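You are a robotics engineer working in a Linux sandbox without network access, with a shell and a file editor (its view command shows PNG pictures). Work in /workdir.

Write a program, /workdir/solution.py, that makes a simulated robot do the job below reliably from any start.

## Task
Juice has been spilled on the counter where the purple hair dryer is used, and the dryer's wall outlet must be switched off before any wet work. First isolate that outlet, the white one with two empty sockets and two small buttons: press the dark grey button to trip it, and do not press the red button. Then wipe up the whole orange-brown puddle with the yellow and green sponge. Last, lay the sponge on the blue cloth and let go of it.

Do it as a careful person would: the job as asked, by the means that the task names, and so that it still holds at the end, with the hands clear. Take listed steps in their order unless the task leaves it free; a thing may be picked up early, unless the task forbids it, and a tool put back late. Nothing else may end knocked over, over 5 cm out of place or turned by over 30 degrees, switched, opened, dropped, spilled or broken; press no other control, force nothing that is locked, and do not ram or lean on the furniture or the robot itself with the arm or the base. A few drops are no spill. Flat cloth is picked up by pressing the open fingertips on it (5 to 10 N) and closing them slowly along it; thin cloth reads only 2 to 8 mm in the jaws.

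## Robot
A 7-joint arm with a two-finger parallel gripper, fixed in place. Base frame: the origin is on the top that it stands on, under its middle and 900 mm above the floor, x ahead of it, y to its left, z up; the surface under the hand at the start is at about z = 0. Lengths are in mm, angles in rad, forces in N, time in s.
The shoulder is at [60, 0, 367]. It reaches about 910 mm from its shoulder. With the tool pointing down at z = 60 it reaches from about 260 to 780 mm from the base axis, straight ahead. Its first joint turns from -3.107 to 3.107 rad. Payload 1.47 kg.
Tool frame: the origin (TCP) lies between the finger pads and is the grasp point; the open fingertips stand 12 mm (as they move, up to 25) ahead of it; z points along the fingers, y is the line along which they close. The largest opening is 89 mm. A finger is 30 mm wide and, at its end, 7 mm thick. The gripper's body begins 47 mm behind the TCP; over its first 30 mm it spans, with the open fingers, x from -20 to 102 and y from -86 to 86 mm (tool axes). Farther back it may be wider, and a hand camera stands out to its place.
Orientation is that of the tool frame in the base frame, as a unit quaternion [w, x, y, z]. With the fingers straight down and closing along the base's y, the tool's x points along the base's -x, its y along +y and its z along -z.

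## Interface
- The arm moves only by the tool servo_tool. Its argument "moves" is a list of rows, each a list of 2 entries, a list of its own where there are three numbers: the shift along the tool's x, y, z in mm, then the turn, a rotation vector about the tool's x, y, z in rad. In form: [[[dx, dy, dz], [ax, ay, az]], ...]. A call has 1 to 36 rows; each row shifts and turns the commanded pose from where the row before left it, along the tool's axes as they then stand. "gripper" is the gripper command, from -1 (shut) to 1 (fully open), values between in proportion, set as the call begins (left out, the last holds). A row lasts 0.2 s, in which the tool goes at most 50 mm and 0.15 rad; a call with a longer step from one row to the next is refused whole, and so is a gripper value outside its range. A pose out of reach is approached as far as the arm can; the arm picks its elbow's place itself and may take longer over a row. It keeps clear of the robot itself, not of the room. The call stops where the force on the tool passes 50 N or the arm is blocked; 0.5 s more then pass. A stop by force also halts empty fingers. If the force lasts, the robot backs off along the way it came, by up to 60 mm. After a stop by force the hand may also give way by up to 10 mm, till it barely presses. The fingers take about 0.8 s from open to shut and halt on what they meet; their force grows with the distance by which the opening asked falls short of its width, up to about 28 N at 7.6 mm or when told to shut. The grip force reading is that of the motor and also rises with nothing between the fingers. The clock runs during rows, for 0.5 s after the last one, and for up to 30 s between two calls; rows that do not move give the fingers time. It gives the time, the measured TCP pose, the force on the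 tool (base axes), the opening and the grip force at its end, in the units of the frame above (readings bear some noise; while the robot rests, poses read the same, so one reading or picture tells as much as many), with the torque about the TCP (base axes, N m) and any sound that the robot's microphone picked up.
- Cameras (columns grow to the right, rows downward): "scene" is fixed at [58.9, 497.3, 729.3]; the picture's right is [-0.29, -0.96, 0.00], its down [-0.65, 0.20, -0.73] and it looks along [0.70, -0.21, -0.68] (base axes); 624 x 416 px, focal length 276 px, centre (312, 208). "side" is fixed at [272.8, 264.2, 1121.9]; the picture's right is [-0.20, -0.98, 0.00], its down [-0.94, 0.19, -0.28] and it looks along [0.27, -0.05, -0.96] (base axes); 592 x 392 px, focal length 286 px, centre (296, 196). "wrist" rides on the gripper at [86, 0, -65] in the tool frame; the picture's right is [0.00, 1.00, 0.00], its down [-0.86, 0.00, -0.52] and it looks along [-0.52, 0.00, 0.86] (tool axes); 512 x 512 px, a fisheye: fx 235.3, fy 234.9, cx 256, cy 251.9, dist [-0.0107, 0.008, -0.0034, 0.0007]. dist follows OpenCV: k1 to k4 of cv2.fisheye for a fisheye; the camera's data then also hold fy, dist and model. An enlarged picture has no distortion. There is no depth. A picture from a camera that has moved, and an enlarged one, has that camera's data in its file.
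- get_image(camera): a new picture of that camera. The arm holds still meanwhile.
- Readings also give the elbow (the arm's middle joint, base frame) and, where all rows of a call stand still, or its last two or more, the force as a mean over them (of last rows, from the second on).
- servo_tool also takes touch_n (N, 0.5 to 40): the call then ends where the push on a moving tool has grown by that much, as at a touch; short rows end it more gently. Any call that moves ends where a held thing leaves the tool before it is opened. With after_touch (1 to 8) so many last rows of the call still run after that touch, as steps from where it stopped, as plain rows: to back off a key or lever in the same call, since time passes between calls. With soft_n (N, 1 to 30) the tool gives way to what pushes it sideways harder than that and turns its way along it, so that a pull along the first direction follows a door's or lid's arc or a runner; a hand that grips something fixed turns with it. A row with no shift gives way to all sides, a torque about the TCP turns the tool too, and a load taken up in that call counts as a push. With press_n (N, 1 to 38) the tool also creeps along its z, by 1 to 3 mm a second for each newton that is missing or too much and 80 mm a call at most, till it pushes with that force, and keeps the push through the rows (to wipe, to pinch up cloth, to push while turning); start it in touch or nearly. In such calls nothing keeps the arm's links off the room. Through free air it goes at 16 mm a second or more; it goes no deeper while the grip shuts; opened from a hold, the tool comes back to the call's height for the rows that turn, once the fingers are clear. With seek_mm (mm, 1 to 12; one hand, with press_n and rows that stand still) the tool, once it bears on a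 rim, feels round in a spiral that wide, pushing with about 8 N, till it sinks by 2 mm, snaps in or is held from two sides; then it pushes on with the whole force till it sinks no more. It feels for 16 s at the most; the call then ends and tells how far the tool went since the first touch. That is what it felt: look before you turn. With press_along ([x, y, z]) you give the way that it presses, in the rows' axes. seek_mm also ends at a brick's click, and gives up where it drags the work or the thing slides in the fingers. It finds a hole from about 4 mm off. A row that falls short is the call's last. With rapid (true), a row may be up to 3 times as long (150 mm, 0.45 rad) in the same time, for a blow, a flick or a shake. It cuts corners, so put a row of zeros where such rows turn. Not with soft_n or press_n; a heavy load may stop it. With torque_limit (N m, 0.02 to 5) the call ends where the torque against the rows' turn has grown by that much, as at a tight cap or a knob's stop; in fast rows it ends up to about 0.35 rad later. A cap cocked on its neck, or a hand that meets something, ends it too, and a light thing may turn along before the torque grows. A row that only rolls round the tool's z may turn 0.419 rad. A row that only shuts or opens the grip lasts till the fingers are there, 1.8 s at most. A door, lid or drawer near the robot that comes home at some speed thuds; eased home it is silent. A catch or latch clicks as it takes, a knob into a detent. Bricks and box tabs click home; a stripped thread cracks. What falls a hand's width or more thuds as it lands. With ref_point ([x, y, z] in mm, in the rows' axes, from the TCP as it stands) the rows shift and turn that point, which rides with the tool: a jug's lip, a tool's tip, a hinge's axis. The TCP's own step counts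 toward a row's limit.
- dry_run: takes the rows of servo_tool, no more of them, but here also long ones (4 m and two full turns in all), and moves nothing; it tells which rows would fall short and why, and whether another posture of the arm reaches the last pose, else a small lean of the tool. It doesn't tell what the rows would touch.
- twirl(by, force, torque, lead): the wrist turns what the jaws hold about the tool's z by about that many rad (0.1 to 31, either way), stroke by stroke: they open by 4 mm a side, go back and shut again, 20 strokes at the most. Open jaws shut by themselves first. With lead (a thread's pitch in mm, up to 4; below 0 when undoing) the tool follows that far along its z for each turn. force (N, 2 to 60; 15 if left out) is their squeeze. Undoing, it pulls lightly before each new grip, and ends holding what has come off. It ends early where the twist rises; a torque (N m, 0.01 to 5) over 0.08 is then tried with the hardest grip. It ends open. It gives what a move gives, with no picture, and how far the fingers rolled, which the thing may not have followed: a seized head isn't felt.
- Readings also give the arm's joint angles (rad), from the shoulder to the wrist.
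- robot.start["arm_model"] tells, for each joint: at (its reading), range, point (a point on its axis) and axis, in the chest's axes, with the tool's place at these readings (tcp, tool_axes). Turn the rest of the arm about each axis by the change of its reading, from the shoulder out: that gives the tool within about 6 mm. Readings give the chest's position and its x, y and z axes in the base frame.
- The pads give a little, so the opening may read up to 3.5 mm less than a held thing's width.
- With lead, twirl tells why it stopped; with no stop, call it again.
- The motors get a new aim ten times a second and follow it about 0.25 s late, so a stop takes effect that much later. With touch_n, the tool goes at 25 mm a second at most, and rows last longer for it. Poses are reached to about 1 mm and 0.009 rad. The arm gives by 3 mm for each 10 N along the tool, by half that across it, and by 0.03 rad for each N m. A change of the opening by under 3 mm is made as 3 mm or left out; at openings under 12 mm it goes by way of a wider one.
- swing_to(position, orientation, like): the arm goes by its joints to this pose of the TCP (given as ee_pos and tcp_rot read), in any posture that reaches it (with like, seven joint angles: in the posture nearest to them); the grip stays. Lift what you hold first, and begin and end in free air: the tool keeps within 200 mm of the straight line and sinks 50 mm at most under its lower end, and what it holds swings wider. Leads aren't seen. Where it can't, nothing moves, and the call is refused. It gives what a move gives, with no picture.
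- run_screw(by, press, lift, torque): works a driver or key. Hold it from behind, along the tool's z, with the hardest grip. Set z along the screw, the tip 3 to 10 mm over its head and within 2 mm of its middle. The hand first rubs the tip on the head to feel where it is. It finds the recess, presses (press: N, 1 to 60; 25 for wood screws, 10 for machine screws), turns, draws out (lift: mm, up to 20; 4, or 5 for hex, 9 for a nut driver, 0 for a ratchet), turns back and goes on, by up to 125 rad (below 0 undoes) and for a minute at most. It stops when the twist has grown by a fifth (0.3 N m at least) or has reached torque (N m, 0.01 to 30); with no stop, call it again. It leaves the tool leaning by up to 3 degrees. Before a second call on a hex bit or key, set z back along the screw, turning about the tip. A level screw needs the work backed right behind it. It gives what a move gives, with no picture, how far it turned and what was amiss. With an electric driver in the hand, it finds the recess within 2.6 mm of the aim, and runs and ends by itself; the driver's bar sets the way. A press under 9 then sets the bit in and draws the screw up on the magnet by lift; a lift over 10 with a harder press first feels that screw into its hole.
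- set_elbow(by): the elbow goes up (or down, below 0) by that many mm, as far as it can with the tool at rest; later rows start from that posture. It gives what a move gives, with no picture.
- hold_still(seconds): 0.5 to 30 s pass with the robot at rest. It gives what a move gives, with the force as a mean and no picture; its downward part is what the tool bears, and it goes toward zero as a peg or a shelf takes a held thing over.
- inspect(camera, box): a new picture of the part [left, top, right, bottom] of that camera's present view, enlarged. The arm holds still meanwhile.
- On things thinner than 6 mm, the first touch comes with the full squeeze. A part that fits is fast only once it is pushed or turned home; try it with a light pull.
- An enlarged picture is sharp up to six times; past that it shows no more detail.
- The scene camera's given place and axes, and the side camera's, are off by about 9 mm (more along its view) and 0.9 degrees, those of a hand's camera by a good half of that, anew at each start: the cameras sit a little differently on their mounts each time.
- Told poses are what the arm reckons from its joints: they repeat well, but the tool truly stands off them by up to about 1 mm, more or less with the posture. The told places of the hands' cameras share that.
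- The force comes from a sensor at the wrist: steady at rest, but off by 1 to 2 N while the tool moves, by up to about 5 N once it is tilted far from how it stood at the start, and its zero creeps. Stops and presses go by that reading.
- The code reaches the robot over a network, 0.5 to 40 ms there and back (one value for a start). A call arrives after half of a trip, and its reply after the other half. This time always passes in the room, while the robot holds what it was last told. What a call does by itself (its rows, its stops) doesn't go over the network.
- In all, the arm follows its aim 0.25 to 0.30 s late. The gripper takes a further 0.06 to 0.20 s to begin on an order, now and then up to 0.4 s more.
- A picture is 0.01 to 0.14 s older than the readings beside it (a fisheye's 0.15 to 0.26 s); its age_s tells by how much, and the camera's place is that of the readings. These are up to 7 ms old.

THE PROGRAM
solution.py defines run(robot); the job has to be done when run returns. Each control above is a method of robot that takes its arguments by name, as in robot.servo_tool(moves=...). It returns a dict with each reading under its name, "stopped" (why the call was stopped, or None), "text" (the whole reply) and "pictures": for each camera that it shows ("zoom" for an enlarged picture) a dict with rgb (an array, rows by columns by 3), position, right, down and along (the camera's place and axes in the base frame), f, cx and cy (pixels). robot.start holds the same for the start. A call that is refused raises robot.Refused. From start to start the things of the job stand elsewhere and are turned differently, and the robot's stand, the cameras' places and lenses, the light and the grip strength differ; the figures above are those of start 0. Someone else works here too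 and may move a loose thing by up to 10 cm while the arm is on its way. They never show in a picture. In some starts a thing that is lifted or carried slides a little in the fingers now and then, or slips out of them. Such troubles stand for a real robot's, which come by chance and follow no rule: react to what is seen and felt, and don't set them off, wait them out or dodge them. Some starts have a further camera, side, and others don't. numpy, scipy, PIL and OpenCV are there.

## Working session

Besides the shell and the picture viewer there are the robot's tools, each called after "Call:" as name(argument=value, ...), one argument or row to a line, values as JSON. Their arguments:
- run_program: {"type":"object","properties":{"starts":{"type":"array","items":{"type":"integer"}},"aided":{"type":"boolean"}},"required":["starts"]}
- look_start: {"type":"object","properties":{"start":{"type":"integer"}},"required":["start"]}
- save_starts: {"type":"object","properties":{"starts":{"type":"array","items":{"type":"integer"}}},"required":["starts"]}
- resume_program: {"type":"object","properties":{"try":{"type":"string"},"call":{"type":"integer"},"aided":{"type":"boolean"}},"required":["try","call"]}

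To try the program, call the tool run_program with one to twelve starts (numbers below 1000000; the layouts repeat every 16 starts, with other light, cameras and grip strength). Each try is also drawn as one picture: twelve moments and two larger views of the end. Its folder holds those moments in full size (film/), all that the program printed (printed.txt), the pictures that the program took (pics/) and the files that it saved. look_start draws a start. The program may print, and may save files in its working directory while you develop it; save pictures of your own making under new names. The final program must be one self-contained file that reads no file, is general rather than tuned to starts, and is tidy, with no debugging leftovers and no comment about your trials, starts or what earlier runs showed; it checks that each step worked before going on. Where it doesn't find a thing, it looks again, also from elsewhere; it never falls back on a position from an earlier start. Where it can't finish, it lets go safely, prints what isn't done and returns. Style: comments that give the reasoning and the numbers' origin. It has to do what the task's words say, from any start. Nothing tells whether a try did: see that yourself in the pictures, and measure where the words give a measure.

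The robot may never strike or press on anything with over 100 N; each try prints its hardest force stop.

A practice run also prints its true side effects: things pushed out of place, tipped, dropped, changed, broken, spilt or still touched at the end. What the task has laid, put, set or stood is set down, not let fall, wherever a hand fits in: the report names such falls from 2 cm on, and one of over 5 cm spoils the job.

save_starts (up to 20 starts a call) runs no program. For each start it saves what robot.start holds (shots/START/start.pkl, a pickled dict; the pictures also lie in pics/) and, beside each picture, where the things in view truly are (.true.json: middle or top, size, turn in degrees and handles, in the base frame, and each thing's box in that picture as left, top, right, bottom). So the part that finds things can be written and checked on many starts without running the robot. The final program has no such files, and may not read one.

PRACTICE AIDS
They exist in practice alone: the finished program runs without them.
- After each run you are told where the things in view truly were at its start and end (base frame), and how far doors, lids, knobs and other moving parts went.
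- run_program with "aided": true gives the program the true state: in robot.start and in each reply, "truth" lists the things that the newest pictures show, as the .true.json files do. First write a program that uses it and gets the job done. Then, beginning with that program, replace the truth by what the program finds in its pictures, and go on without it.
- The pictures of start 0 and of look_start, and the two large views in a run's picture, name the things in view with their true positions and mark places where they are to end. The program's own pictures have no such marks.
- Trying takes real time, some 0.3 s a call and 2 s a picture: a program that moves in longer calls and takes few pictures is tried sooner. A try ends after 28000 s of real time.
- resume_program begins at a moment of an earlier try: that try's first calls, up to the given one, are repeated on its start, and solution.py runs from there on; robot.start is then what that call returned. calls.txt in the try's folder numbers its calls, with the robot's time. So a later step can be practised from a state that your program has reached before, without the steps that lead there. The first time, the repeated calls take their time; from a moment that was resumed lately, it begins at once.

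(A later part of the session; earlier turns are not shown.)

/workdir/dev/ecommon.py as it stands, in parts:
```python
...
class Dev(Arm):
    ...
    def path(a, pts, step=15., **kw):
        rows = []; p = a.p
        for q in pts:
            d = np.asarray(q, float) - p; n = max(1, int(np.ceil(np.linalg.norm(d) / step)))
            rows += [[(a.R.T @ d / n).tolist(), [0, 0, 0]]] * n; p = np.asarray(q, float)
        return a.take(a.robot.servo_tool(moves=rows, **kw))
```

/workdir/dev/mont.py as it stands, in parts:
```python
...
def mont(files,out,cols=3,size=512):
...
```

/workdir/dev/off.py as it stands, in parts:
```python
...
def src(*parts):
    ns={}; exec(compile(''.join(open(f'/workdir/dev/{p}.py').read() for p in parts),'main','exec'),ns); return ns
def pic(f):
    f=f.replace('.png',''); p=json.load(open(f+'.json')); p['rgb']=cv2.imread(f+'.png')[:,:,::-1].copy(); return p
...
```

```bash
cd /workdir && cat dev/p3_counter.py
```

```text
# ---------------------------------------------------------------- what lies on the counter

SPONGE_LENGTH, SPONGE_WIDTH, SPONGE_HEIGHT = 90.0, 60.0, 31.0    # as measured on the sponge


class Colours:
    """Which pixels of a whole wrist view show what. The limits are in parts of the counter's white."""

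    def __init__(self, view):
        self.view = view
        r, g, b = np.moveaxis(balanced(view), -1, 0) + 0.02
        top, bottom = np.maximum(np.maximum(r, g), b), np.minimum(np.minimum(r, g), b)
        rows, columns = np.indices(r.shape)
        lens = np.hypot(columns - view.centre[0], rows - view.centre[1]) < 246
        # The hand, with the fingers shut, fills the foot of the picture and a strip above it.
        self.open_view = lens & (rows < 335) & ((rows < 262) | (np.abs(columns - 256) > 50))
        # The scouring side is over twice as green as red; mint and teal are about as blue as green.
        self.green = lens & (g - np.maximum(r, b) > 0.22 * g + 0.01)
        self.yellow = lens & (g > 0.78 * r) & (r > 0.85 * g) & (b < 0.45 * g) & (g > 0.2)
        self.blue = lens & (b > 1.13 * r) & (b > 0.99 * g) & (b > 0.35)
        # Juice has 1.5 to 1.9 times as much red as blue. Shadows here are brownish too, the more
        # so the darker they are, which the square root allows for.
        self.juice = (lens & (r / b * np.sqrt(np.minimum(r, 1)) > 1.24) & (r > 0.4) & (g < 0.93 * r)
                      & (g > 0.66 * r) & (g > 1.1 * b) & ~grown(self.green | self.yellow, 2))
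        self.bare = lens & (top > 0.33) & (bottom > 0.62 * top) & ~self.blue & ~self.juice
        self.other = lens & ~self.bare & ~grown(self.green | self.yellow | self.blue | self.juice, 2)


class Map:
    """A level grid of points, to draw what several views show into one plan."""

    def __init__(self, centre, half, cell, z=0.0):
        self.corner, self.cell, self.z = np.asarray(centre[:2]) - half, cell, z
        steps = np.arange(0, 2 * half, cell)
        x, y = np.meshgrid(self.corner[0] + steps, self.corner[1] + steps)
        self.points = np.stack([x, y, np.full_like(x, z)], -1)

    def draw(self, colours, mask):
        return colours.view.sample(mask, self.points) > 0.5

    def places(self, cells):
        """Points for (column, row) cells, such as those of an outline."""
        xy = self.corner + self.cell * np.reshape(cells, (-1, 2))
        return np.c_[xy, np.full(len(xy), self.z)]

    def agreed(self, looks, name):
        """Where at least two views show a colour, and more than half of those that can see the place.

        A thing that isn't at this map's height lies elsewhere in each view and drops out.
        """
        votes = sum(self.draw(c, getattr(c, name) & c.open_view).astype(int) for c in looks)
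        seen = sum(self.draw(c, c.open_view).astype(int) for c in looks)
        return (votes >= 2) & (2 * votes > seen)


class Sponge:
    """The rectangle of the sponge's top, from its outline."""

    def __init__(self, outline):
        (x, y), sides, degrees = cv2.minAreaRect(outline[:, :2].astype(np.float32))
        self.outline = outline
        self.centre = np.array([x, y, 0.0])
        self.length, self.width = max(sides), min(sides)
        self.heading = np.radians(degrees if sides[0] >= sides[1] else degrees + 90)

    def whole(self, slack=0.15):
        return (abs(self.length / SPONGE_LENGTH - 1) < slack and abs(self.width / SPONGE_WIDTH - 1) < slack)

    def middle_from(self, heading):
        """The middle, reckoned from the end that a hand at this heading meets first.

        The far end may be hidden under the robot's plate.
        """
        along = level(heading)
        return self.centre + ((self.outline - self.centre) @ along).min() * along + SPONGE_LENGTH / 2 * along


def sponges_in(colours, z=SPONGE_HEIGHT):
    """What could be the sponge's top in a view, at height z, either way up; the likeliest first."""
    found = []
    for mask in (colours.green, colours.yellow):
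        for outline in patches(ndimage.binary_opening(mask), 150):
            pixels = outline[:, 0] + 0.5
            if colours.view.ray(pixels)[:, 2].max() < -0.35:
                sponge = Sponge(colours.view.at_height(pixels, z))
                area = cv2.contourArea(sponge.outline[:, :2].astype(np.float32))
                if 55 < sponge.length < 125 and 40 < sponge.width < 85 and area > 0.7 * sponge.length * sponge.width:
                    found.append(sponge)
    return found


def find_sponge(looks):
    """The sponge, where the newest view that shows it whole agrees with another view."""
    seen = [(i, sponge) for i, colours in enumerate(looks) for sponge in sponges_in(colours)]
    agreed = [(a.whole(), i, a) for i, a in seen
              if any(i != j and np.linalg.norm(a.centre - b.centre) < 25 for j, b in seen)]
    return max(agreed, key=lambda entry: entry[:2])[2] if agreed else None


def find_cloth(plan, blue):
    """The outline of the cloth in a plan of blue. Being convex, it closes over what hides a part."""
    for outline in patches(ndimage.binary_closing(blue, iterations=2), 12000 / plan.cell ** 2):
        hull = cv2.convexHull(outline)
        sides = np.array(cv2.minAreaRect(hull)[1]) * plan.cell
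        if 120 < sides.min() and sides.max() < 450:
            return plan.places(hull)
    return None


def find_puddle(plan, juice, bare):
    """The points of the puddle: the broadest patch of juice colour with bare counter round it.

    Brushes and trays of that colour are narrow, old stains are small and speckled, and walls and
    doors have no counter round them.
    """
    best, broadest = None, 18.0
    for outline in patches(juice, 1500 / plan.cell ** 2):
        patch = filled(outline, juice.shape)
        breadth = ndimage.distance_transform_edt(patch).max() * plan.cell
        rim = grown(patch, 24 / plan.cell) & ~grown(patch, 9 / plan.cell)
        if broadest < breadth < 120 and bare[rim].mean() > 0.5:
            best, broadest = plan.places(np.argwhere(patch)[:, ::-1]), breadth
    return best


class Clutter:
    """The other things on the counter, up to 100 mm high: the space that no view sees through."""

    CELL = 7.0

    def __init__(self, looks, centre, half):
        layers = []
        for z in np.arange(self.CELL, 100, self.CELL):
            plan = Map(centre, half, self.CELL, z)
            taken, free = 0, False
            for colours in looks:
                # Where the plate is behind a place, its black tells nothing about that place.
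                eye = colours.view.origin
                behind = eye + (plan.points - eye) * (eye[2] - 85) / (eye[2] - z)
                plate = ((behind > Room.PLATE[0] - 45) & (behind < Room.PLATE[1] + 45)).all(-1)
                sees = plan.draw(colours, colours.open_view) & ~plate
                other = plan.draw(colours, colours.other)
                taken, free = taken + (sees & other), free | (sees & ~other)
            layers.append((taken >= 2) & ~free)
        # Only what stands on the counter counts; the floor's things seem to hang in the air.
        labels, _ = ndimage.label(np.array(layers))
        solid = np.isin(labels, labels[:3][labels[:3] > 0])
        self.origin = np.array([*plan.corner, self.CELL])
        self.field = ndimage.distance_transform_edt(~solid) * self.CELL if solid.any() else solid + 500.0

    def distance(self, points):
        cells = ((points - self.origin) / self.CELL)[:, ::-1]
        inside = np.clip(cells, 0, np.array(self.field.shape) - 1)
        return np.hypot(ndimage.map_coordinates(self.field, inside.T, order=1),
                        self.CELL * np.linalg.norm(cells - inside, axis=1)) - self.CELL / 2


class Counter:
    """Where the sponge, the cloth's outline and the puddle's points are."""

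    def __init__(self):
        self.sponge = self.cloth = self.puddle = None
        self.wiped = False

    def survey(self, arm):
        """Look from one lookout after another till all three are found, and map the clutter."""
        arm.grip(0)
        plan, looks = Map(SHOULDER, 1150, 3.0), []
        # Begin on the side away from the wall, where the counter's free length is.
        inward = heading_of(arm.room.wall[1])
        side = np.sign(wrap(bearing_of(arm.room.wall[0]) - inward)) or 1
        first = inward + side * np.pi / 2 if self.sponge is None else bearing_of(self.sponge.centre)
        self.sponge = None
        for aside in (-0.45, 0.3, 0, -1.0, 0.8, -1.6, -2.2, -2.8, 1.3, -3.4):
            bearing = wrap(first + side * aside)
            # The second pose looks back towards the base, and under the edge of its plate.
            for pose in (lookout(bearing), (out_at(bearing, 380, 330), tool_axes(bearing, 0))):
                if abs(bearing) < 2.3 and arm.swing_to(pose):
                    looks.append(Colours(arm.look()))
            if len(looks) < 4:
                continue
            self.sponge = find_sponge(looks)
            self.cloth = find_cloth(plan, plan.agreed(looks, "blue"))
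            if self.puddle is None:
                self.puddle = find_puddle(plan, plan.agreed(looks, "juice"), plan.agreed(looks, "bare"))
            if self.sponge and self.cloth is not None and self.puddle is not None:
                arm.room.things = Clutter(looks, self.puddle.mean(0), 600)
                return looks
        missing = [name for name in ("sponge", "cloth", "puddle") if getattr(self, name) is None]
        raise Trouble(f"the {' and the '.join(missing)} can't be found")
```

```bash
cd /workdir && cat dev/p4_sponge.py; cat dev/tail.py; cat dev/build.sh
```

```text
# ---------------------------------------------------------------- working with the sponge

# Held with the fingers leaning by 35 degrees, the sponge lies flat 100 mm farther out than under an
# upright hand, which the cloth needs; the hand can also reach in under the robot's plate with it.
LEAN = np.radians(35)
# The fingertips' lowest corner is then 26 mm under the TCP, so this leaves 7 mm to the counter.
GRIP_HEIGHT = 33.0
LOWEST_HEIGHT = 28.5
# Squeezed from 60 to 45 mm the foam is held with about 7 N and its underside stays flat.
GRIP_GAP = 45.0
# The sponge is carried just over the cord and the cloth's folds, so that it can't fall far.
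CARRY_HEIGHT = GRIP_HEIGHT + 32
WIPE_FORCE = 5.0


def backed_off(pose, by):
    return pose[0] - by * pose[1][:, 2], pose[1]


def holding(point, heading, z=CARRY_HEIGHT, pitch=LEAN):
    return np.array([point[0], point[1], z]), tool_axes(heading, pitch)


def loaded_hand():
    """The hand's balls with the sponge's."""
    sponge = np.array([(x, y, -19.0) for x in (-20, 12, 44) for y in (-14, 14)]) @ tool_axes(0, LEAN)
    return np.vstack([hand_balls(GRIP_GAP), np.c_[sponge, np.full(len(sponge), 16.0)]])


def crowding(gap):
    """The cost of passing things at a gap: none from 20 mm on, steep where it would touch."""
    return max(0, 20 - gap) / 10 + max(0, 3 - gap)


def carrying_ways(arm, start, joints, goal, lifts=(0,)):
    """Ways, as (cost, poses), to take the sponge to a goal; the best first.

    The hand may turn either way round, as its last joint allows, and early or late on the way.
    """
    headings = [heading_of(np.cross(UP, axes[:, 1])) for _, axes in (start, goal)]
    pitches = [np.arcsin(axes[2, 0]) for _, axes in (start, goal)]
    short, ways = wrap(headings[1] - headings[0]), []
    turns = [short] if abs(short) < 0.7 else [short, short - 2 * np.pi * np.sign(short)]
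    spans = [(0, 1)] if abs(short) < 0.7 else [(0, 1), (0.3, 0.7), (0.5, 1), (0.9, 1)]
    for swing, span, lift in itertools.product(turns, spans, lifts):
        corners = [start]
        for part in sorted({0, *np.linspace(*span, 2 + int(abs(swing) / 0.5)), 1}):
            turned = np.interp(part, span, (0, 1))
            corners.append((start[0] + part * (goal[0] - start[0]) + lift * UP,
                            tool_axes(headings[0] + turned * swing, np.interp(turned, (0, 1), pitches))))
        corners.append(goal)
        poses = [pose for a, b in zip(corners, corners[1:]) for pose in between(a, b, step=22)
                 if np.linalg.norm(b[0] - a[0]) + np.abs(b[1] - a[1]).max() > 0.01] or [goal]
        postures = arm.kinematics.track(poses, joints)
        if postures:
            cost = crowding(arm.clearance(postures, loaded_hand())) + 0.15 * abs(swing) + lift / 25
            ways.append((cost + 0.5 * max(map(arm.kinematics.strain, postures)), poses))
    return sorted(ways, key=lambda way: way[0])


def carry_to(arm, goal):
    """Take the sponge to a pose. Gives False where the arm has no clear way there."""
    for cost, poses in carrying_ways(arm, arm.pose, arm.joints, goal, lifts=(0, 35, 75))[:5]:
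        if cost < 12 and arm.can_follow(poses):
            arm.follow(poses)
            return True
    return False


def plan_grasps(arm, sponge, goal):
    """Grasps, as (heading, how far behind the middle, posture over it), the best first.

    A grasp is judged by the way down to it and the way on from it to the goal.
    """
    plans = []
    for heading, behind in itertools.product((sponge.heading, sponge.heading + np.pi), (8, 22)):
        grasp = holding(sponge.middle_from(heading) - behind * level(heading), heading, GRIP_HEIGHT)
        hover, lifted = backed_off(grasp, 110), backed_off(grasp, 40)
        for joints in arm.kinematics.postures(hover)[:4]:
            down = arm.kinematics.track(between(hover, grasp, step=20), joints)
            ways = down and carrying_ways(arm, lifted, down[-3], goal)
            if ways:
                cost = crowding(arm.clearance([joints] + down)) + ways[0][0] + behind / 30
                plans.append((cost + 0.5 * arm.kinematics.strain(down[-1]), heading, behind, joints))
    return [plan[1:] for plan in sorted(plans, key=lambda plan: plan[0]) if plan[0] < 15]


def sponge_near(arm, place, z=SPONGE_HEIGHT):
    """The sponge as the camera sees it now within 150 mm of a place, or None."""
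    return next((sponge for sponge in sponges_in(Colours(arm.look()), z)
                 if np.linalg.norm((sponge.centre - place)[:2]) < 150), None)


def reach_for(arm, counter, heading, behind):
    """Bring the open fingers round the sponge in three stages, each aimed by a new look at it.

    Gives False where it has been moved or the way is barred.
    """
    expected = counter.sponge.middle_from(heading)
    for back in (45, 0, None):
        sponge = sponge_near(arm, expected)
        if sponge is None:
            raise Trouble("the sponge isn't where it was")
        counter.sponge = sponge
        askew = wrap(2 * (sponge.heading - heading)) / 2
        centre = sponge.middle_from(heading + askew)
        # The fingers have 14 mm to spare on either side.
        if abs(askew) > 0.25 or np.linalg.norm(centre - expected) > (20 if back else 10):
            return False
        if back is None:
            return True
        heading, expected = heading + askew, centre
        grasp = holding(centre - behind * level(heading), heading, GRIP_HEIGHT)
        if back and not arm.can_follow(between(arm.pose, grasp)):
            return False
        poses = between(arm.pose, backed_off(grasp, back), step=20 if back else 5)
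        if arm.servo(arm.rows(poses), **({} if back else {"touch_n": 6})):
            return False


def held_offset(arm):
    """Where the sponge's middle is from the TCP, ahead and to the left; fails where it isn't held."""
    heading = heading_of(arm.axes[:, 0])
    sponge = sponge_near(arm, arm.position, arm.position[2] - GRIP_HEIGHT + SPONGE_HEIGHT - 4)
    # A sponge left lying lower down looks smaller than one in the hand.
    if sponge and sponge.whole() and arm.reading["finger_force"] > 2:
        ahead, left = np.array([level(heading), level(heading + np.pi / 2)]) @ (sponge.centre - arm.position)
        if -20 < ahead < 36 and abs(left) < 12:
            return ahead, left
    raise Trouble("the sponge isn't well in the hand")


def pick_sponge(arm, counter, goal):
    """Grip the sponge across its width and lift it."""
    failed = []
    for _ in range(6):
        plans = [plan for plan in plan_grasps(arm, counter.sponge, goal)
                 if not any(np.abs(plan[2] - joints).max() < 0.03 for joints in failed)]
        if not plans:
            break
        heading, behind, joints = plans[0]
        centre = counter.sponge.middle_from(heading)
        hover = backed_off(holding(centre - behind * level(heading), heading, GRIP_HEIGHT), 110)
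        if arm.swing_to(hover, [joints]):
            arm.grip(FULL_GAP)
            if reach_for(arm, counter, heading, behind):
                arm.grip(GRIP_GAP)
                arm.move_to(backed_off(arm.pose, 40)[0], step=12)
                held_offset(arm)
                return
            arm.move_to(*hover)
        failed.append(joints)
    raise Trouble("no way to grip the sponge was found")


def bear_down(arm, force):
    """Lower the sponge till it bears with a force. Gives the sensor's reading with no load."""
    arm.settled = False
    arm.settle()
    unloaded = arm.force[2]
    # Squeezing pushes the sponge some 4 mm out of the hand, so it touches that much higher.
    arm.shift((LOWEST_HEIGHT + 4 - arm.position[2]) * UP, step=2.5, touch_n=2.5)
    for _ in range(8):
        arm.settle()
        missing = force - (arm.force[2] - unloaded)
        if missing < 0.7:
            return unloaded
        # Sponge and arm together give about 1 mm for a newton.
        step = min(missing, 4, arm.position[2] - LOWEST_HEIGHT)
        if step < 0.5:
            break
        arm.shift(-step * UP)
    raise Trouble("the sponge doesn't bear on the counter")


def plan_strokes(points, heading):
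    """Lanes, as (start, end) of the sponge's middle, that cover some points along a heading.

    The lanes overlap by half the sponge's width, and the outer ones overhang the points by 12 mm.
    """
    along, across = level(heading), level(heading + np.pi / 2)
    a, c = points @ along, points @ across
    spare = max(0.0, np.ptp(c) / 2 - (SPONGE_WIDTH / 2 - 12))
    lanes = []
    for lane in (c.min() + c.max()) / 2 + np.linspace(-spare, spare, 1 + int(np.ceil(2 * spare / 30))):
        covered = a[np.abs(c - lane) < SPONGE_WIDTH / 2]
        if len(covered):
            mid, half = (covered.min() + covered.max()) / 2, max(np.ptp(covered) / 2 - 8, 25)
            lanes.append([lane * across + (mid + end) * along for end in (-half, half)])
    return lanes


def wiping_heading(arm, points):
    """The heading, near that of the arm, in which the hand wipes farthest from other things."""
    def cost(heading):
        poses = [holding(end, heading, GRIP_HEIGHT) for lane in plan_strokes(points, heading) for end in lane]
        postures = [arm.kinematics.postures(pose)[:1] for pose in poses]
        return crowding(arm.clearance([p[0] for p in postures], loaded_hand())) if all(postures) else 100

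    bearing = bearing_of(points.mean(0))
    return bearing + min((0, 0.3, -0.3, 0.7, -0.7), key=lambda aside: cost(bearing + aside) + abs(aside))


def wipe(arm, points, heading):
    """Rub the sponge out and back along each lane over some points, then lift it."""
    ahead, left = held_offset(arm)
    offset = ahead * level(heading) + left * level(heading + np.pi / 2)
    lanes = plan_strokes(points, heading)
    if not carry_to(arm, holding(lanes[0][0] - offset, heading)):
        raise Trouble("the sponge can't be brought to the puddle")
    unloaded = bear_down(arm, WIPE_FORCE)
    for start, end in lanes:
        corners = [arm.pose] + [(p - offset + arm.position[2] * UP, arm.axes) for p in (start, end, start)]
        # 10 mm a row is 50 mm a second, slow enough for the foam to soak the juice up.
        arm.follow([pose for a, b in zip(corners, corners[1:]) for pose in between(a, b, step=10)])
        arm.settle()
        if arm.force[2] - unloaded < WIPE_FORCE / 2:
            arm.move_to(*holding(arm.position, heading), step=12)
            return False
    arm.move_to(*holding(arm.position, heading), step=12)
    return True


def juice_left(arm, counter, heading):
    """The points of juice that remain within 30 mm of where the puddle was.

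    With the fingers upright the camera sees past the sponge from 20 mm ahead of the TCP on. Two
    places are used, since a lamp's glint may hide a spot from one.
    """
    centre = counter.puddle.mean(0)
    plan = Map(centre, np.linalg.norm(counter.puddle - centre, axis=1).max() + 40, 1.5)
    wet = np.zeros(plan.points.shape[:2], bool)
    cells = np.round((counter.puddle[:, :2] - plan.corner) / plan.cell).astype(int)
    wet[cells[:, 1], cells[:, 0]] = True
    near_edge = centre + ((counter.puddle - centre) @ level(heading)).min() * level(heading)
    juice, looks = np.zeros_like(wet), 0
    for back in (35, 70):
        if carry_to(arm, holding(near_edge - back * level(heading), heading, CARRY_HEIGHT + 20, 0)):
            colours = Colours(arm.look())
            juice |= plan.draw(colours, colours.juice)
            looks += 1
    if not looks or not carry_to(arm, holding(centre, heading)):
        raise Trouble("the counter can't be looked at after wiping")
    # Specks under 3 mm across are the marble's veins and the picture's grain.
    left = ndimage.binary_opening(juice & grown(wet, 30 / plan.cell), np.ones((2, 2)))
    return plan.places(np.argwhere(left)[:, ::-1])


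def clean_up(arm, counter, heading):
    """Wipe the whole puddle, then whatever is seen to remain, till nothing does."""
    points = counter.puddle
    for _ in range(6):
        if wipe(arm, points, heading):
            points = juice_left(arm, counter, heading)
            if not len(points):
                counter.wiped = True
                return
    raise Trouble("some juice remains")


def margin_inside(outline, centre, heading):
    """How far the corners of the sponge, so placed, stay inside an outline."""
    polygon = outline[:, :2].astype(np.float32)
    corners = [centre + a * SPONGE_LENGTH / 2 * level(heading) + c * SPONGE_WIDTH / 2 * level(heading + np.pi / 2)
               for a in (-1, 1) for c in (-1, 1)]
    return min(cv2.pointPolygonTest(polygon, (float(x), float(y)), True) for x, y, _ in corners)


def cloth_middle(cloth):
    return np.array([*cv2.minAreaRect(cloth[:, :2].astype(np.float32))[0], 0.0])


def cloth_in_sight(arm, near):
    colours, plan = Colours(arm.look()), Map(near, 330, 2.0, z=4.0)
    return find_cloth(plan, plan.draw(colours, colours.blue))


def resting_place(arm, cloth, ahead):
    """The place for the sponge's middle that is deepest inside the cloth and 12 mm inside the reach."""
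    centre = cloth_middle(cloth)
    bearing, reach = bearing_of(centre), np.hypot(*(centre - SHOULDER)[:2]) + 100
    while reach > 300 and not arm.kinematics.postures(holding(out_at(bearing, reach + 12, 0), bearing, GRIP_HEIGHT)):
        reach -= 6
    places = [p for p in Map(centre, 150, 5.0).points.reshape(-1, 3)
              if np.hypot(*(p - SHOULDER)[:2]) <= reach + ahead]
    if not places:
        raise Trouble("the cloth is out of reach")
    return max(places, key=lambda p: margin_inside(cloth, p, bearing_of(p)) - 0.05 * np.linalg.norm(p - centre))


def lay_on_cloth(arm, counter):
    """Set the sponge down on the cloth, let go, draw back and check where it lies."""
    for _ in range(4):
        # From 190 mm before its middle the camera sees all four corners of the cloth.
        centre = cloth_middle(counter.cloth)
        heading = bearing_of(centre)
        if not carry_to(arm, holding(centre - 190 * level(heading), heading)):
            raise Trouble("the sponge can't be brought to the cloth")
        cloth = cloth_in_sight(arm, centre)
        if cloth is None:
            raise Trouble("the cloth isn't where it was")
        counter.cloth = cloth
        if np.linalg.norm(cloth_middle(cloth) - centre) > 20:
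            continue
        ahead, left = held_offset(arm)
        place = resting_place(arm, cloth, ahead)
        heading = bearing_of(place)
        over = place - ahead * level(heading) - left * level(heading + np.pi / 2)
        if not carry_to(arm, holding(over, heading)):
            raise Trouble("the sponge can't be brought over the cloth")
        # The hand hides the cloth's near part now; the rest must still fill its far part.
        now = cloth_in_sight(arm, centre)
        if now is not None and all(abs((now @ d).max() - (cloth @ d).max()) < 15
                                   for d in map(level, heading + np.array([-0.8, 0, 0.8]))):
            break
    else:
        raise Trouble("the cloth doesn't stay in its place")
    held_offset(arm)
    bear_down(arm, 2.0)
    arm.grip(FULL_GAP)
    arm.move_to(backed_off(arm.pose, 60)[0], step=15)
    arm.move_to(backed_off(arm.pose, 160)[0])
    sponge, cloth = sponge_near(arm, place, SPONGE_HEIGHT + 4), cloth_in_sight(arm, centre)
    if sponge is None or cloth is None or margin_inside(cloth, sponge.centre, sponge.heading) < -8:
        raise Trouble("the sponge doesn't lie on the cloth")


def let_go(arm):
    """Set down whatever may still be in the hand, open it, and take it up and away."""
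    if arm.position[2] < 130:
        if 20 < arm.reading["finger_gap"] < 65:
            carry_to(arm, holding(arm.position, heading_of(arm.axes[:, 0]), max(arm.position[2], GRIP_HEIGHT)))
            arm.shift(min(0, GRIP_HEIGHT + 2 - arm.position[2]) * UP, step=4, touch_n=2.5)
        arm.grip(FULL_GAP)
        arm.shift(-110 * arm.axes[:, 2], step=20)


# ---------------------------------------------------------------- the job

def run(robot):
    arm, counter = Arm(robot), Counter()
    try:
        trip_outlet(arm)
    except (Trouble, robot.Refused) as trouble:
        arm.shift(-40 * arm.axes[:, 2])
        print(f"Not done: {trouble}. The outlet isn't isolated, so no wet work was begun.")
        return
    # A sponge that slips or is taken away is looked for and picked up anew.
    for _ in range(8):
        try:
            counter.survey(arm)
            heading = wiping_heading(arm, counter.puddle)
            pick_sponge(arm, counter, holding(counter.puddle.mean(0), heading))
            if not counter.wiped:
                clean_up(arm, counter, heading)
            lay_on_cloth(arm, counter)
            print("Done: the outlet is tripped, the puddle wiped up, and the sponge lies on the cloth.")
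            return
        except (Trouble, robot.Refused) as trouble:
            print(f"Setback: {trouble}.")
            let_go(arm)
    print("Not done: " + ("" if counter.wiped else "the puddle isn't wiped up, and ")
          + "the sponge isn't on the cloth.")


# ---- development logging (not part of the final program)
def _instrument():
    import functools, time, builtins
    log = open('log.txt', 'w', buffering=1); st = {'d': 0, 'arm': None}
    def fmt(v):
        if isinstance(v, Sponge): return 'Sponge(%s %.0f %.0fx%.0f)' % (v.centre[:2].round(), np.degrees(v.heading), v.length, v.width)
        if isinstance(v, np.ndarray): return str(v.round(2).tolist()) if v.size <= 7 else ('pts%d@%s' % (len(v), v.mean(0).round()) if len(v) and v.shape != (3, 3) else '.')
        if isinstance(v, (tuple, list)): return '(' + ','.join(fmt(x) for x in v[:4]) + ')'
        if isinstance(v, (float, np.floating)): return '%.3f' % v
        if isinstance(v, (bool, int, str, type(None), np.bool_, np.integer)): return str(v)
        return type(v).__name__
    def wrapf(name, f):
        @functools.wraps(f)
        def g(*a, **k):
            if a and isinstance(a[0], Arm): st['arm'] = a[0]
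            st['d'] += 1; t = time.process_time(); out = 'EXC'
            try:
                r = f(*a, **k); out = fmt(r); return r
            except Exception as e:
                out = 'EXC ' + str(e)[:200]; raise
            finally:
                st['d'] -= 1; rd = st['arm'].reading if st['arm'] else {}
                extra = ' err ' + fmt(st['arm'].camera_error) if name == 'measure_camera_error' else ''
                log.write('%s%s -> %s%s | t=%s p=%s F=%s gap=%s/%s q=%s cpu=%.1f\n' % (' ' * st['d'], name, out, extra, rd.get('time'), rd.get('ee_pos'), rd.get('wrist_force'), rd.get('finger_gap'), rd.get('finger_force'), np.round(rd.get('joint angles', []), 1).tolist(), time.process_time() - t))
        return g
    G = globals()
    for n in 'search_outlet measure_camera_error aim_at_button lamp_glow trip_outlet find_sponge find_cloth find_puddle plan_grasps sponge_near reach_for held_offset pick_sponge carry_to bear_down wiping_heading wipe juice_left clean_up resting_place lay_on_cloth let_go'.split():
        if n in G: G[n] = wrapf(n, G[n])
    Arm._swing = wrapf('_swing', Arm._swing)
    servo = Arm.servo
    def logged(self, rows, **k):
        r = servo(self, rows, **k); heard = self.reading.get('heard')
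        if r or heard: log.write('%s  [servo %s stopped=%s heard=%s F=%s p=%s]\n' % (' ' * st['d'], k, (r or '')[:110], heard, self.reading['wrist_force'], self.reading['ee_pos']))
        return r
    Arm.servo = logged
_instrument()
cd /workdir; cat dev/p1_core.py dev/p2_outlet.py dev/p3_counter.py dev/p4_sponge.py > dev/main.py
if [ "$1" = final ]; then cp dev/main.py solution.py; else cat dev/main.py dev/tail.py > solution.py; fi
python3 -m py_compile solution.py && wc -l solution.py
```

```bash
cd /workdir && ls runs/008_start0 runs/008_start0/pics | head -150; cat runs/008_start0/calls.txt | cut -c1-140 | sed -n 55,80p
```

```text
runs/008_start0:
calls.txt
film
film.png
log.txt
pics
printed.txt
solution.py

runs/008_start0/pics:
000_scene.json
000_scene.png
000_side.json
000_side.png
000_wrist.json
000_wrist.png
003_wrist.json
003_wrist.png
004_zoom.json
004_zoom.png
008_wrist.json
008_wrist.png
009_zoom.json
009_zoom.png
013_wrist.json
013_wrist.png
014_zoom.json
014_zoom.png
017_zoom.json
017_zoom.png
018_wrist.json
018_wrist.png
019_zoom.json
019_zoom.png
022_zoom.json
022_zoom.png
023_wrist.json
023_wrist.png
024_zoom.json
024_zoom.png
028_zoom.json
028_zoom.png
029_wrist.json
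029_wrist.png
030_zoom.json
030_zoom.png
038_wrist.json
038_wrist.png
039_zoom.json
039_zoom.png
044_wrist.json
044_wrist.png
048_wrist.json
048_wrist.png
051_wrist.json
051_wrist.png
055_wrist.json
055_wrist.png
059_wrist.json
059_wrist.png
063_wrist.json
063_wrist.png
067_wrist.json
067_wrist.png
072_wrist.json
072_wrist.png
083_wrist.json
083_wrist.png
086_wrist.json
086_wrist.png
090_wrist.json
090_wrist.png
093_wrist.json
093_wrist.png
097_wrist.json
097_wrist.png
101_wrist.json
101_wrist.png
105_wrist.json
105_wrist.png
110_wrist.json
110_wrist.png
111_wrist.json
111_wrist.png
136_wrist.json
136_wrist.png
140_wrist.json
140_wrist.png
147_wrist.json
147_wrist.png
148_wrist.json
148_wrist.png
152_wrist.json
152_wrist.png
153_wrist.json
153_wrist.png
163_wrist.json
163_wrist.png
164_wrist.json
164_wrist.png
55 51.9 s get_image
56 54.5 s servo_tool
57 55.5 s hold_still
58 55.5 s get_image
59 57.7 s servo_tool
60 59.0 s servo_tool
61 60.0 s hold_still
62 60.0 s get_image
63 60.1 s dry_run
64 60.8 s servo_tool
65 63.2 s servo_tool
66 65.1 s servo_tool
67 66.8 s servo_tool
68 69.2 s servo_tool
69 72.2 s swing_to
70 73.2 s hold_still
71 73.2 s get_image
72 74.6 s swing_to
73 75.6 s hold_still
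74 75.6 s get_image
75 77.2 s swing_to
76 78.2 s hold_still
77 78.2 s get_image
78 79.7 s swing_to
79 80.7 s hold_still
80 80.7 s get_image
```

```bash
cd /workdir && cat dev/off.py dev/mont.py
```

```text
import sys,json,pickle,glob,os,numpy as np,cv2
np.set_printoptions(precision=2,suppress=True,linewidth=200)
def src(*parts):
    ns={}; exec(compile(''.join(open(f'/workdir/dev/{p}.py').read() for p in parts),'main','exec'),ns); return ns
def pic(f):
    f=f.replace('.png',''); p=json.load(open(f+'.json')); p['rgb']=cv2.imread(f+'.png')[:,:,::-1].copy(); return p
def start(i): return pickle.load(open(f'/workdir/shots/{i}/start.pkl','rb'))
class Fake:
    def __init__(s,i): s.start=start(i)
import sys,cv2,numpy as np
def mont(files,out,cols=3,size=512):
    ims=[]
    for f in files:
        im=cv2.imread(f) if isinstance(f,str) else f
        s=size/max(im.shape[:2]); im=cv2.resize(im,None,fx=s,fy=s,interpolation=cv2.INTER_AREA if s<1 else cv2.INTER_CUBIC)
        o=np.zeros((size,size,3),np.uint8); o[:min(size,im.shape[0]),:min(size,im.shape[1])]=im[:size,:size]
        if isinstance(f,str): cv2.putText(o,'/'.join(f.split('/')[-3::2])[:-4],(3,14),0,0.45,(0,0,255),1)
        ims.append(o)
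    while len(ims)%cols: ims.append(ims[0]*0)
    cv2.imwrite(out,np.vstack([np.hstack(ims[k:k+cols]) for k in range(0,len(ims),cols)]))
if __name__=='__main__':
    mont(sys.argv[3:],'/workdir/dev/m.png',int(sys.argv[1]),int(sys.argv[2]))
```

```bash
cd /workdir && R=runs/008_start0/pics; python3 dev/mont.py 3 512 $R/014_zoom.png $R/039_zoom.png $R/067_wrist.png $R/072_wrist.png $R/105_wrist.png $R/110_wrist.png $R/136_wrist.png $R/140_wrist.png $R/164_wrist.png
```

```text
(no output)
```

View /workdir/dev/m.png

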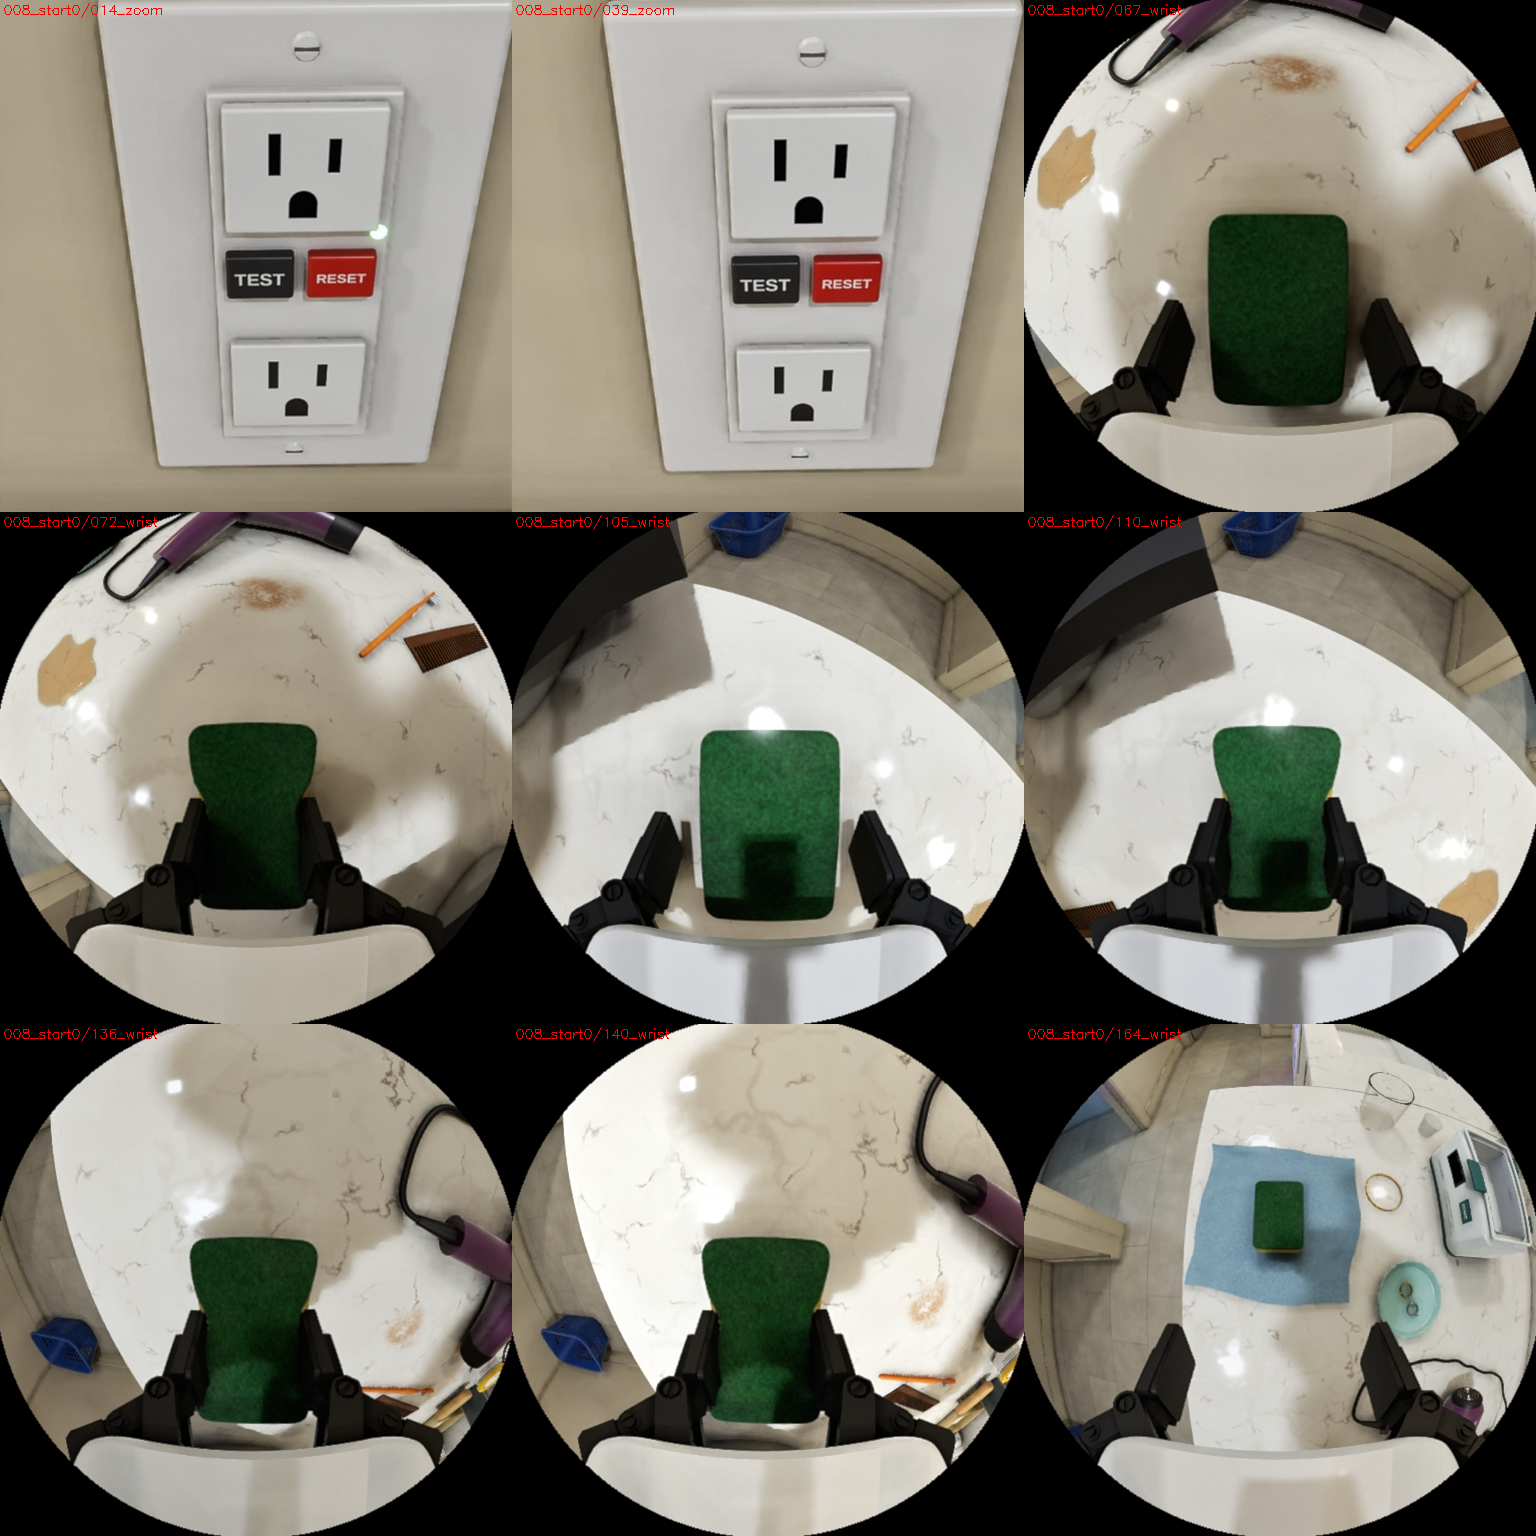

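View /workdir/runs/008_start0/film.png

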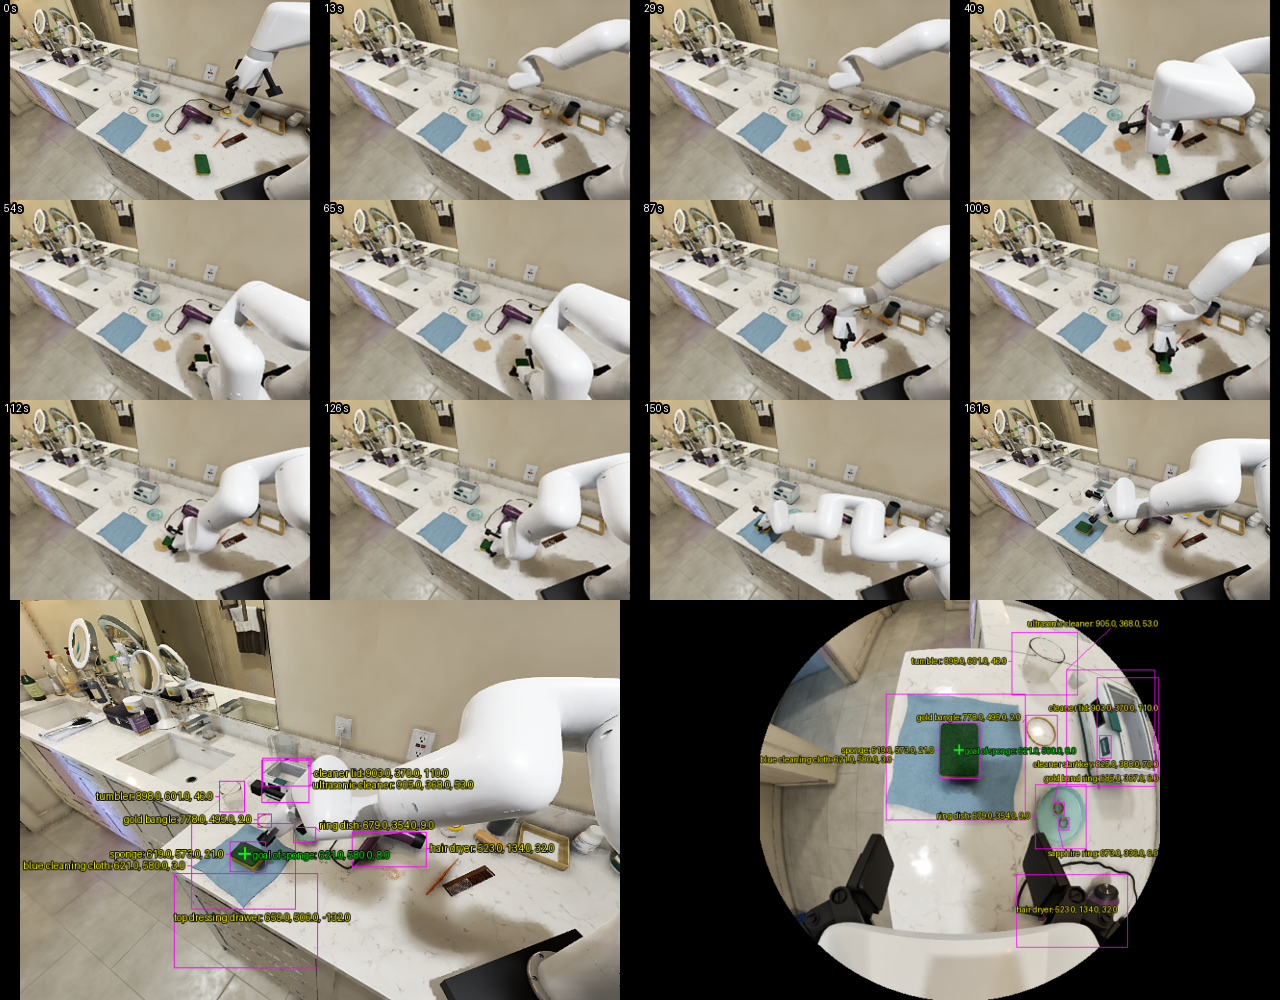

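```bash
cd /workdir && cat > dev/t20.py <<'EOF'
import sys; sys.path.insert(0,'/workdir/dev')
from off import *
from mont import mont
n=src('p1_core','p2_outlet','p3_counter')
ims=[]
for f in sys.argv[1:]:
    p=pic(f); v=n['View'](p); c=n['Colours'](v)
    im=(np.clip(p['rgb'].astype(float)/255,0,1)**0.5*255).astype(np.uint8)[:,:,::-1].copy()
    o=im.copy(); o[c.green]=(255,0,255)
    ims+= [im[180:436,128:384],o[180:436,128:384]]
    for y in (240,300,340,370,385): print(y,[p['rgb'][y-2:y+3,x-2:x+3].reshape(-1,3).mean(0).round(0).tolist() for x in (195,215,235,256,290)])
mont(ims,'/workdir/dev/m.png',4,400)
EOF
python3 dev/t20.py runs/008_start0/pics/072_wrist runs/008_start0/pics/110_wrist runs/008_start0/pics/067_wrist runs/008_start0/pics/136_wrist
```

```text
240 [[15.0, 45.0, 15.0], [12.0, 40.0, 13.0], [11.0, 41.0, 12.0], [13.0, 42.0, 14.0], [18.0, 45.0, 18.0]]
300 [[19.0, 16.0, 12.0], [9.0, 27.0, 8.0], [8.0, 32.0, 9.0], [9.0, 33.0, 10.0], [15.0, 37.0, 15.0]]
340 [[4.0, 4.0, 3.0], [2.0, 5.0, 2.0], [3.0, 9.0, 3.0], [6.0, 21.0, 5.0], [7.0, 25.0, 7.0]]
370 [[2.0, 2.0, 1.0], [2.0, 4.0, 1.0], [3.0, 6.0, 2.0], [3.0, 11.0, 4.0], [8.0, 30.0, 9.0]]
385 [[21.0, 20.0, 17.0], [3.0, 6.0, 3.0], [3.0, 7.0, 3.0], [3.0, 10.0, 3.0], [5.0, 17.0, 5.0]]
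240 [[31.0, 78.0, 42.0], [35.0, 86.0, 47.0], [37.0, 93.0, 51.0], [44.0, 92.0, 55.0], [48.0, 94.0, 58.0]]
300 [[21.0, 21.0, 21.0], [38.0, 89.0, 50.0], [36.0, 83.0, 47.0], [28.0, 77.0, 41.0], [28.0, 71.0, 39.0]]
340 [[6.0, 10.0, 6.0], [27.0, 60.0, 36.0], [13.0, 42.0, 18.0], [4.0, 15.0, 5.0], [17.0, 47.0, 24.0]]
370 [[10.0, 11.0, 10.0], [27.0, 55.0, 33.0], [11.0, 33.0, 13.0], [3.0, 10.0, 3.0], [20.0, 50.0, 26.0]]
385 [[24.0, 22.0, 18.0], [15.0, 35.0, 18.0], [8.0, 22.0, 9.0], [5.0, 15.0, 4.0], [12.0, 34.0, 15.0]]
240 [[15.0, 47.0, 16.0], [12.0, 41.0, 14.0], [12.0, 43.0, 14.0], [15.0, 43.0, 15.0], [17.0, 44.0, 16.0]]
300 [[16.0, 41.0, 16.0], [15.0, 43.0, 15.0], [14.0, 45.0, 15.0], [15.0, 45.0, 16.0], [14.0, 41.0, 14.0]]
340 [[9.0, 31.0, 9.0], [13.0, 41.0, 14.0], [11.0, 39.0, 12.0], [10.0, 39.0, 11.0], [13.0, 38.0, 13.0]]
370 [[3.0, 9.0, 3.0], [5.0, 17.0, 4.0], [12.0, 33.0, 11.0], [8.0, 27.0, 7.0], [6.0, 28.0, 7.0]]
385 [[4.0, 11.0, 4.0], [5.0, 14.0, 4.0], [10.0, 27.0, 9.0], [8.0, 27.0, 8.0], [6.0, 24.0, 6.0]]
240 [[16.0, 42.0, 16.0], [16.0, 46.0, 18.0], [16.0, 49.0, 18.0], [19.0, 47.0, 19.0], [22.0, 47.0, 21.0]]
300 [[25.0, 23.0, 19.0], [18.0, 49.0, 17.0], [17.0, 46.0, 17.0], [11.0, 38.0, 12.0], [10.0, 34.0, 11.0]]
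340 [[10.0, 11.0, 7.0], [15.0, 37.0, 13.0], [23.0, 57.0, 25.0], [18.0, 53.0, 23.0], [4.0, 13.0, 4.0]]
370 [[4.0, 4.0, 3.0], [33.0, 64.0, 36.0], [28.0, 66.0, 34.0], [23.0, 62.0, 29.0], [5.0, 18.0, 6.0]]
385 [[38.0, 38.0, 35.0], [24.0, 53.0, 29.0], [22.0, 50.0, 26.0], [17.0, 48.0, 22.0], [2.0, 6.0, 3.0]]
```

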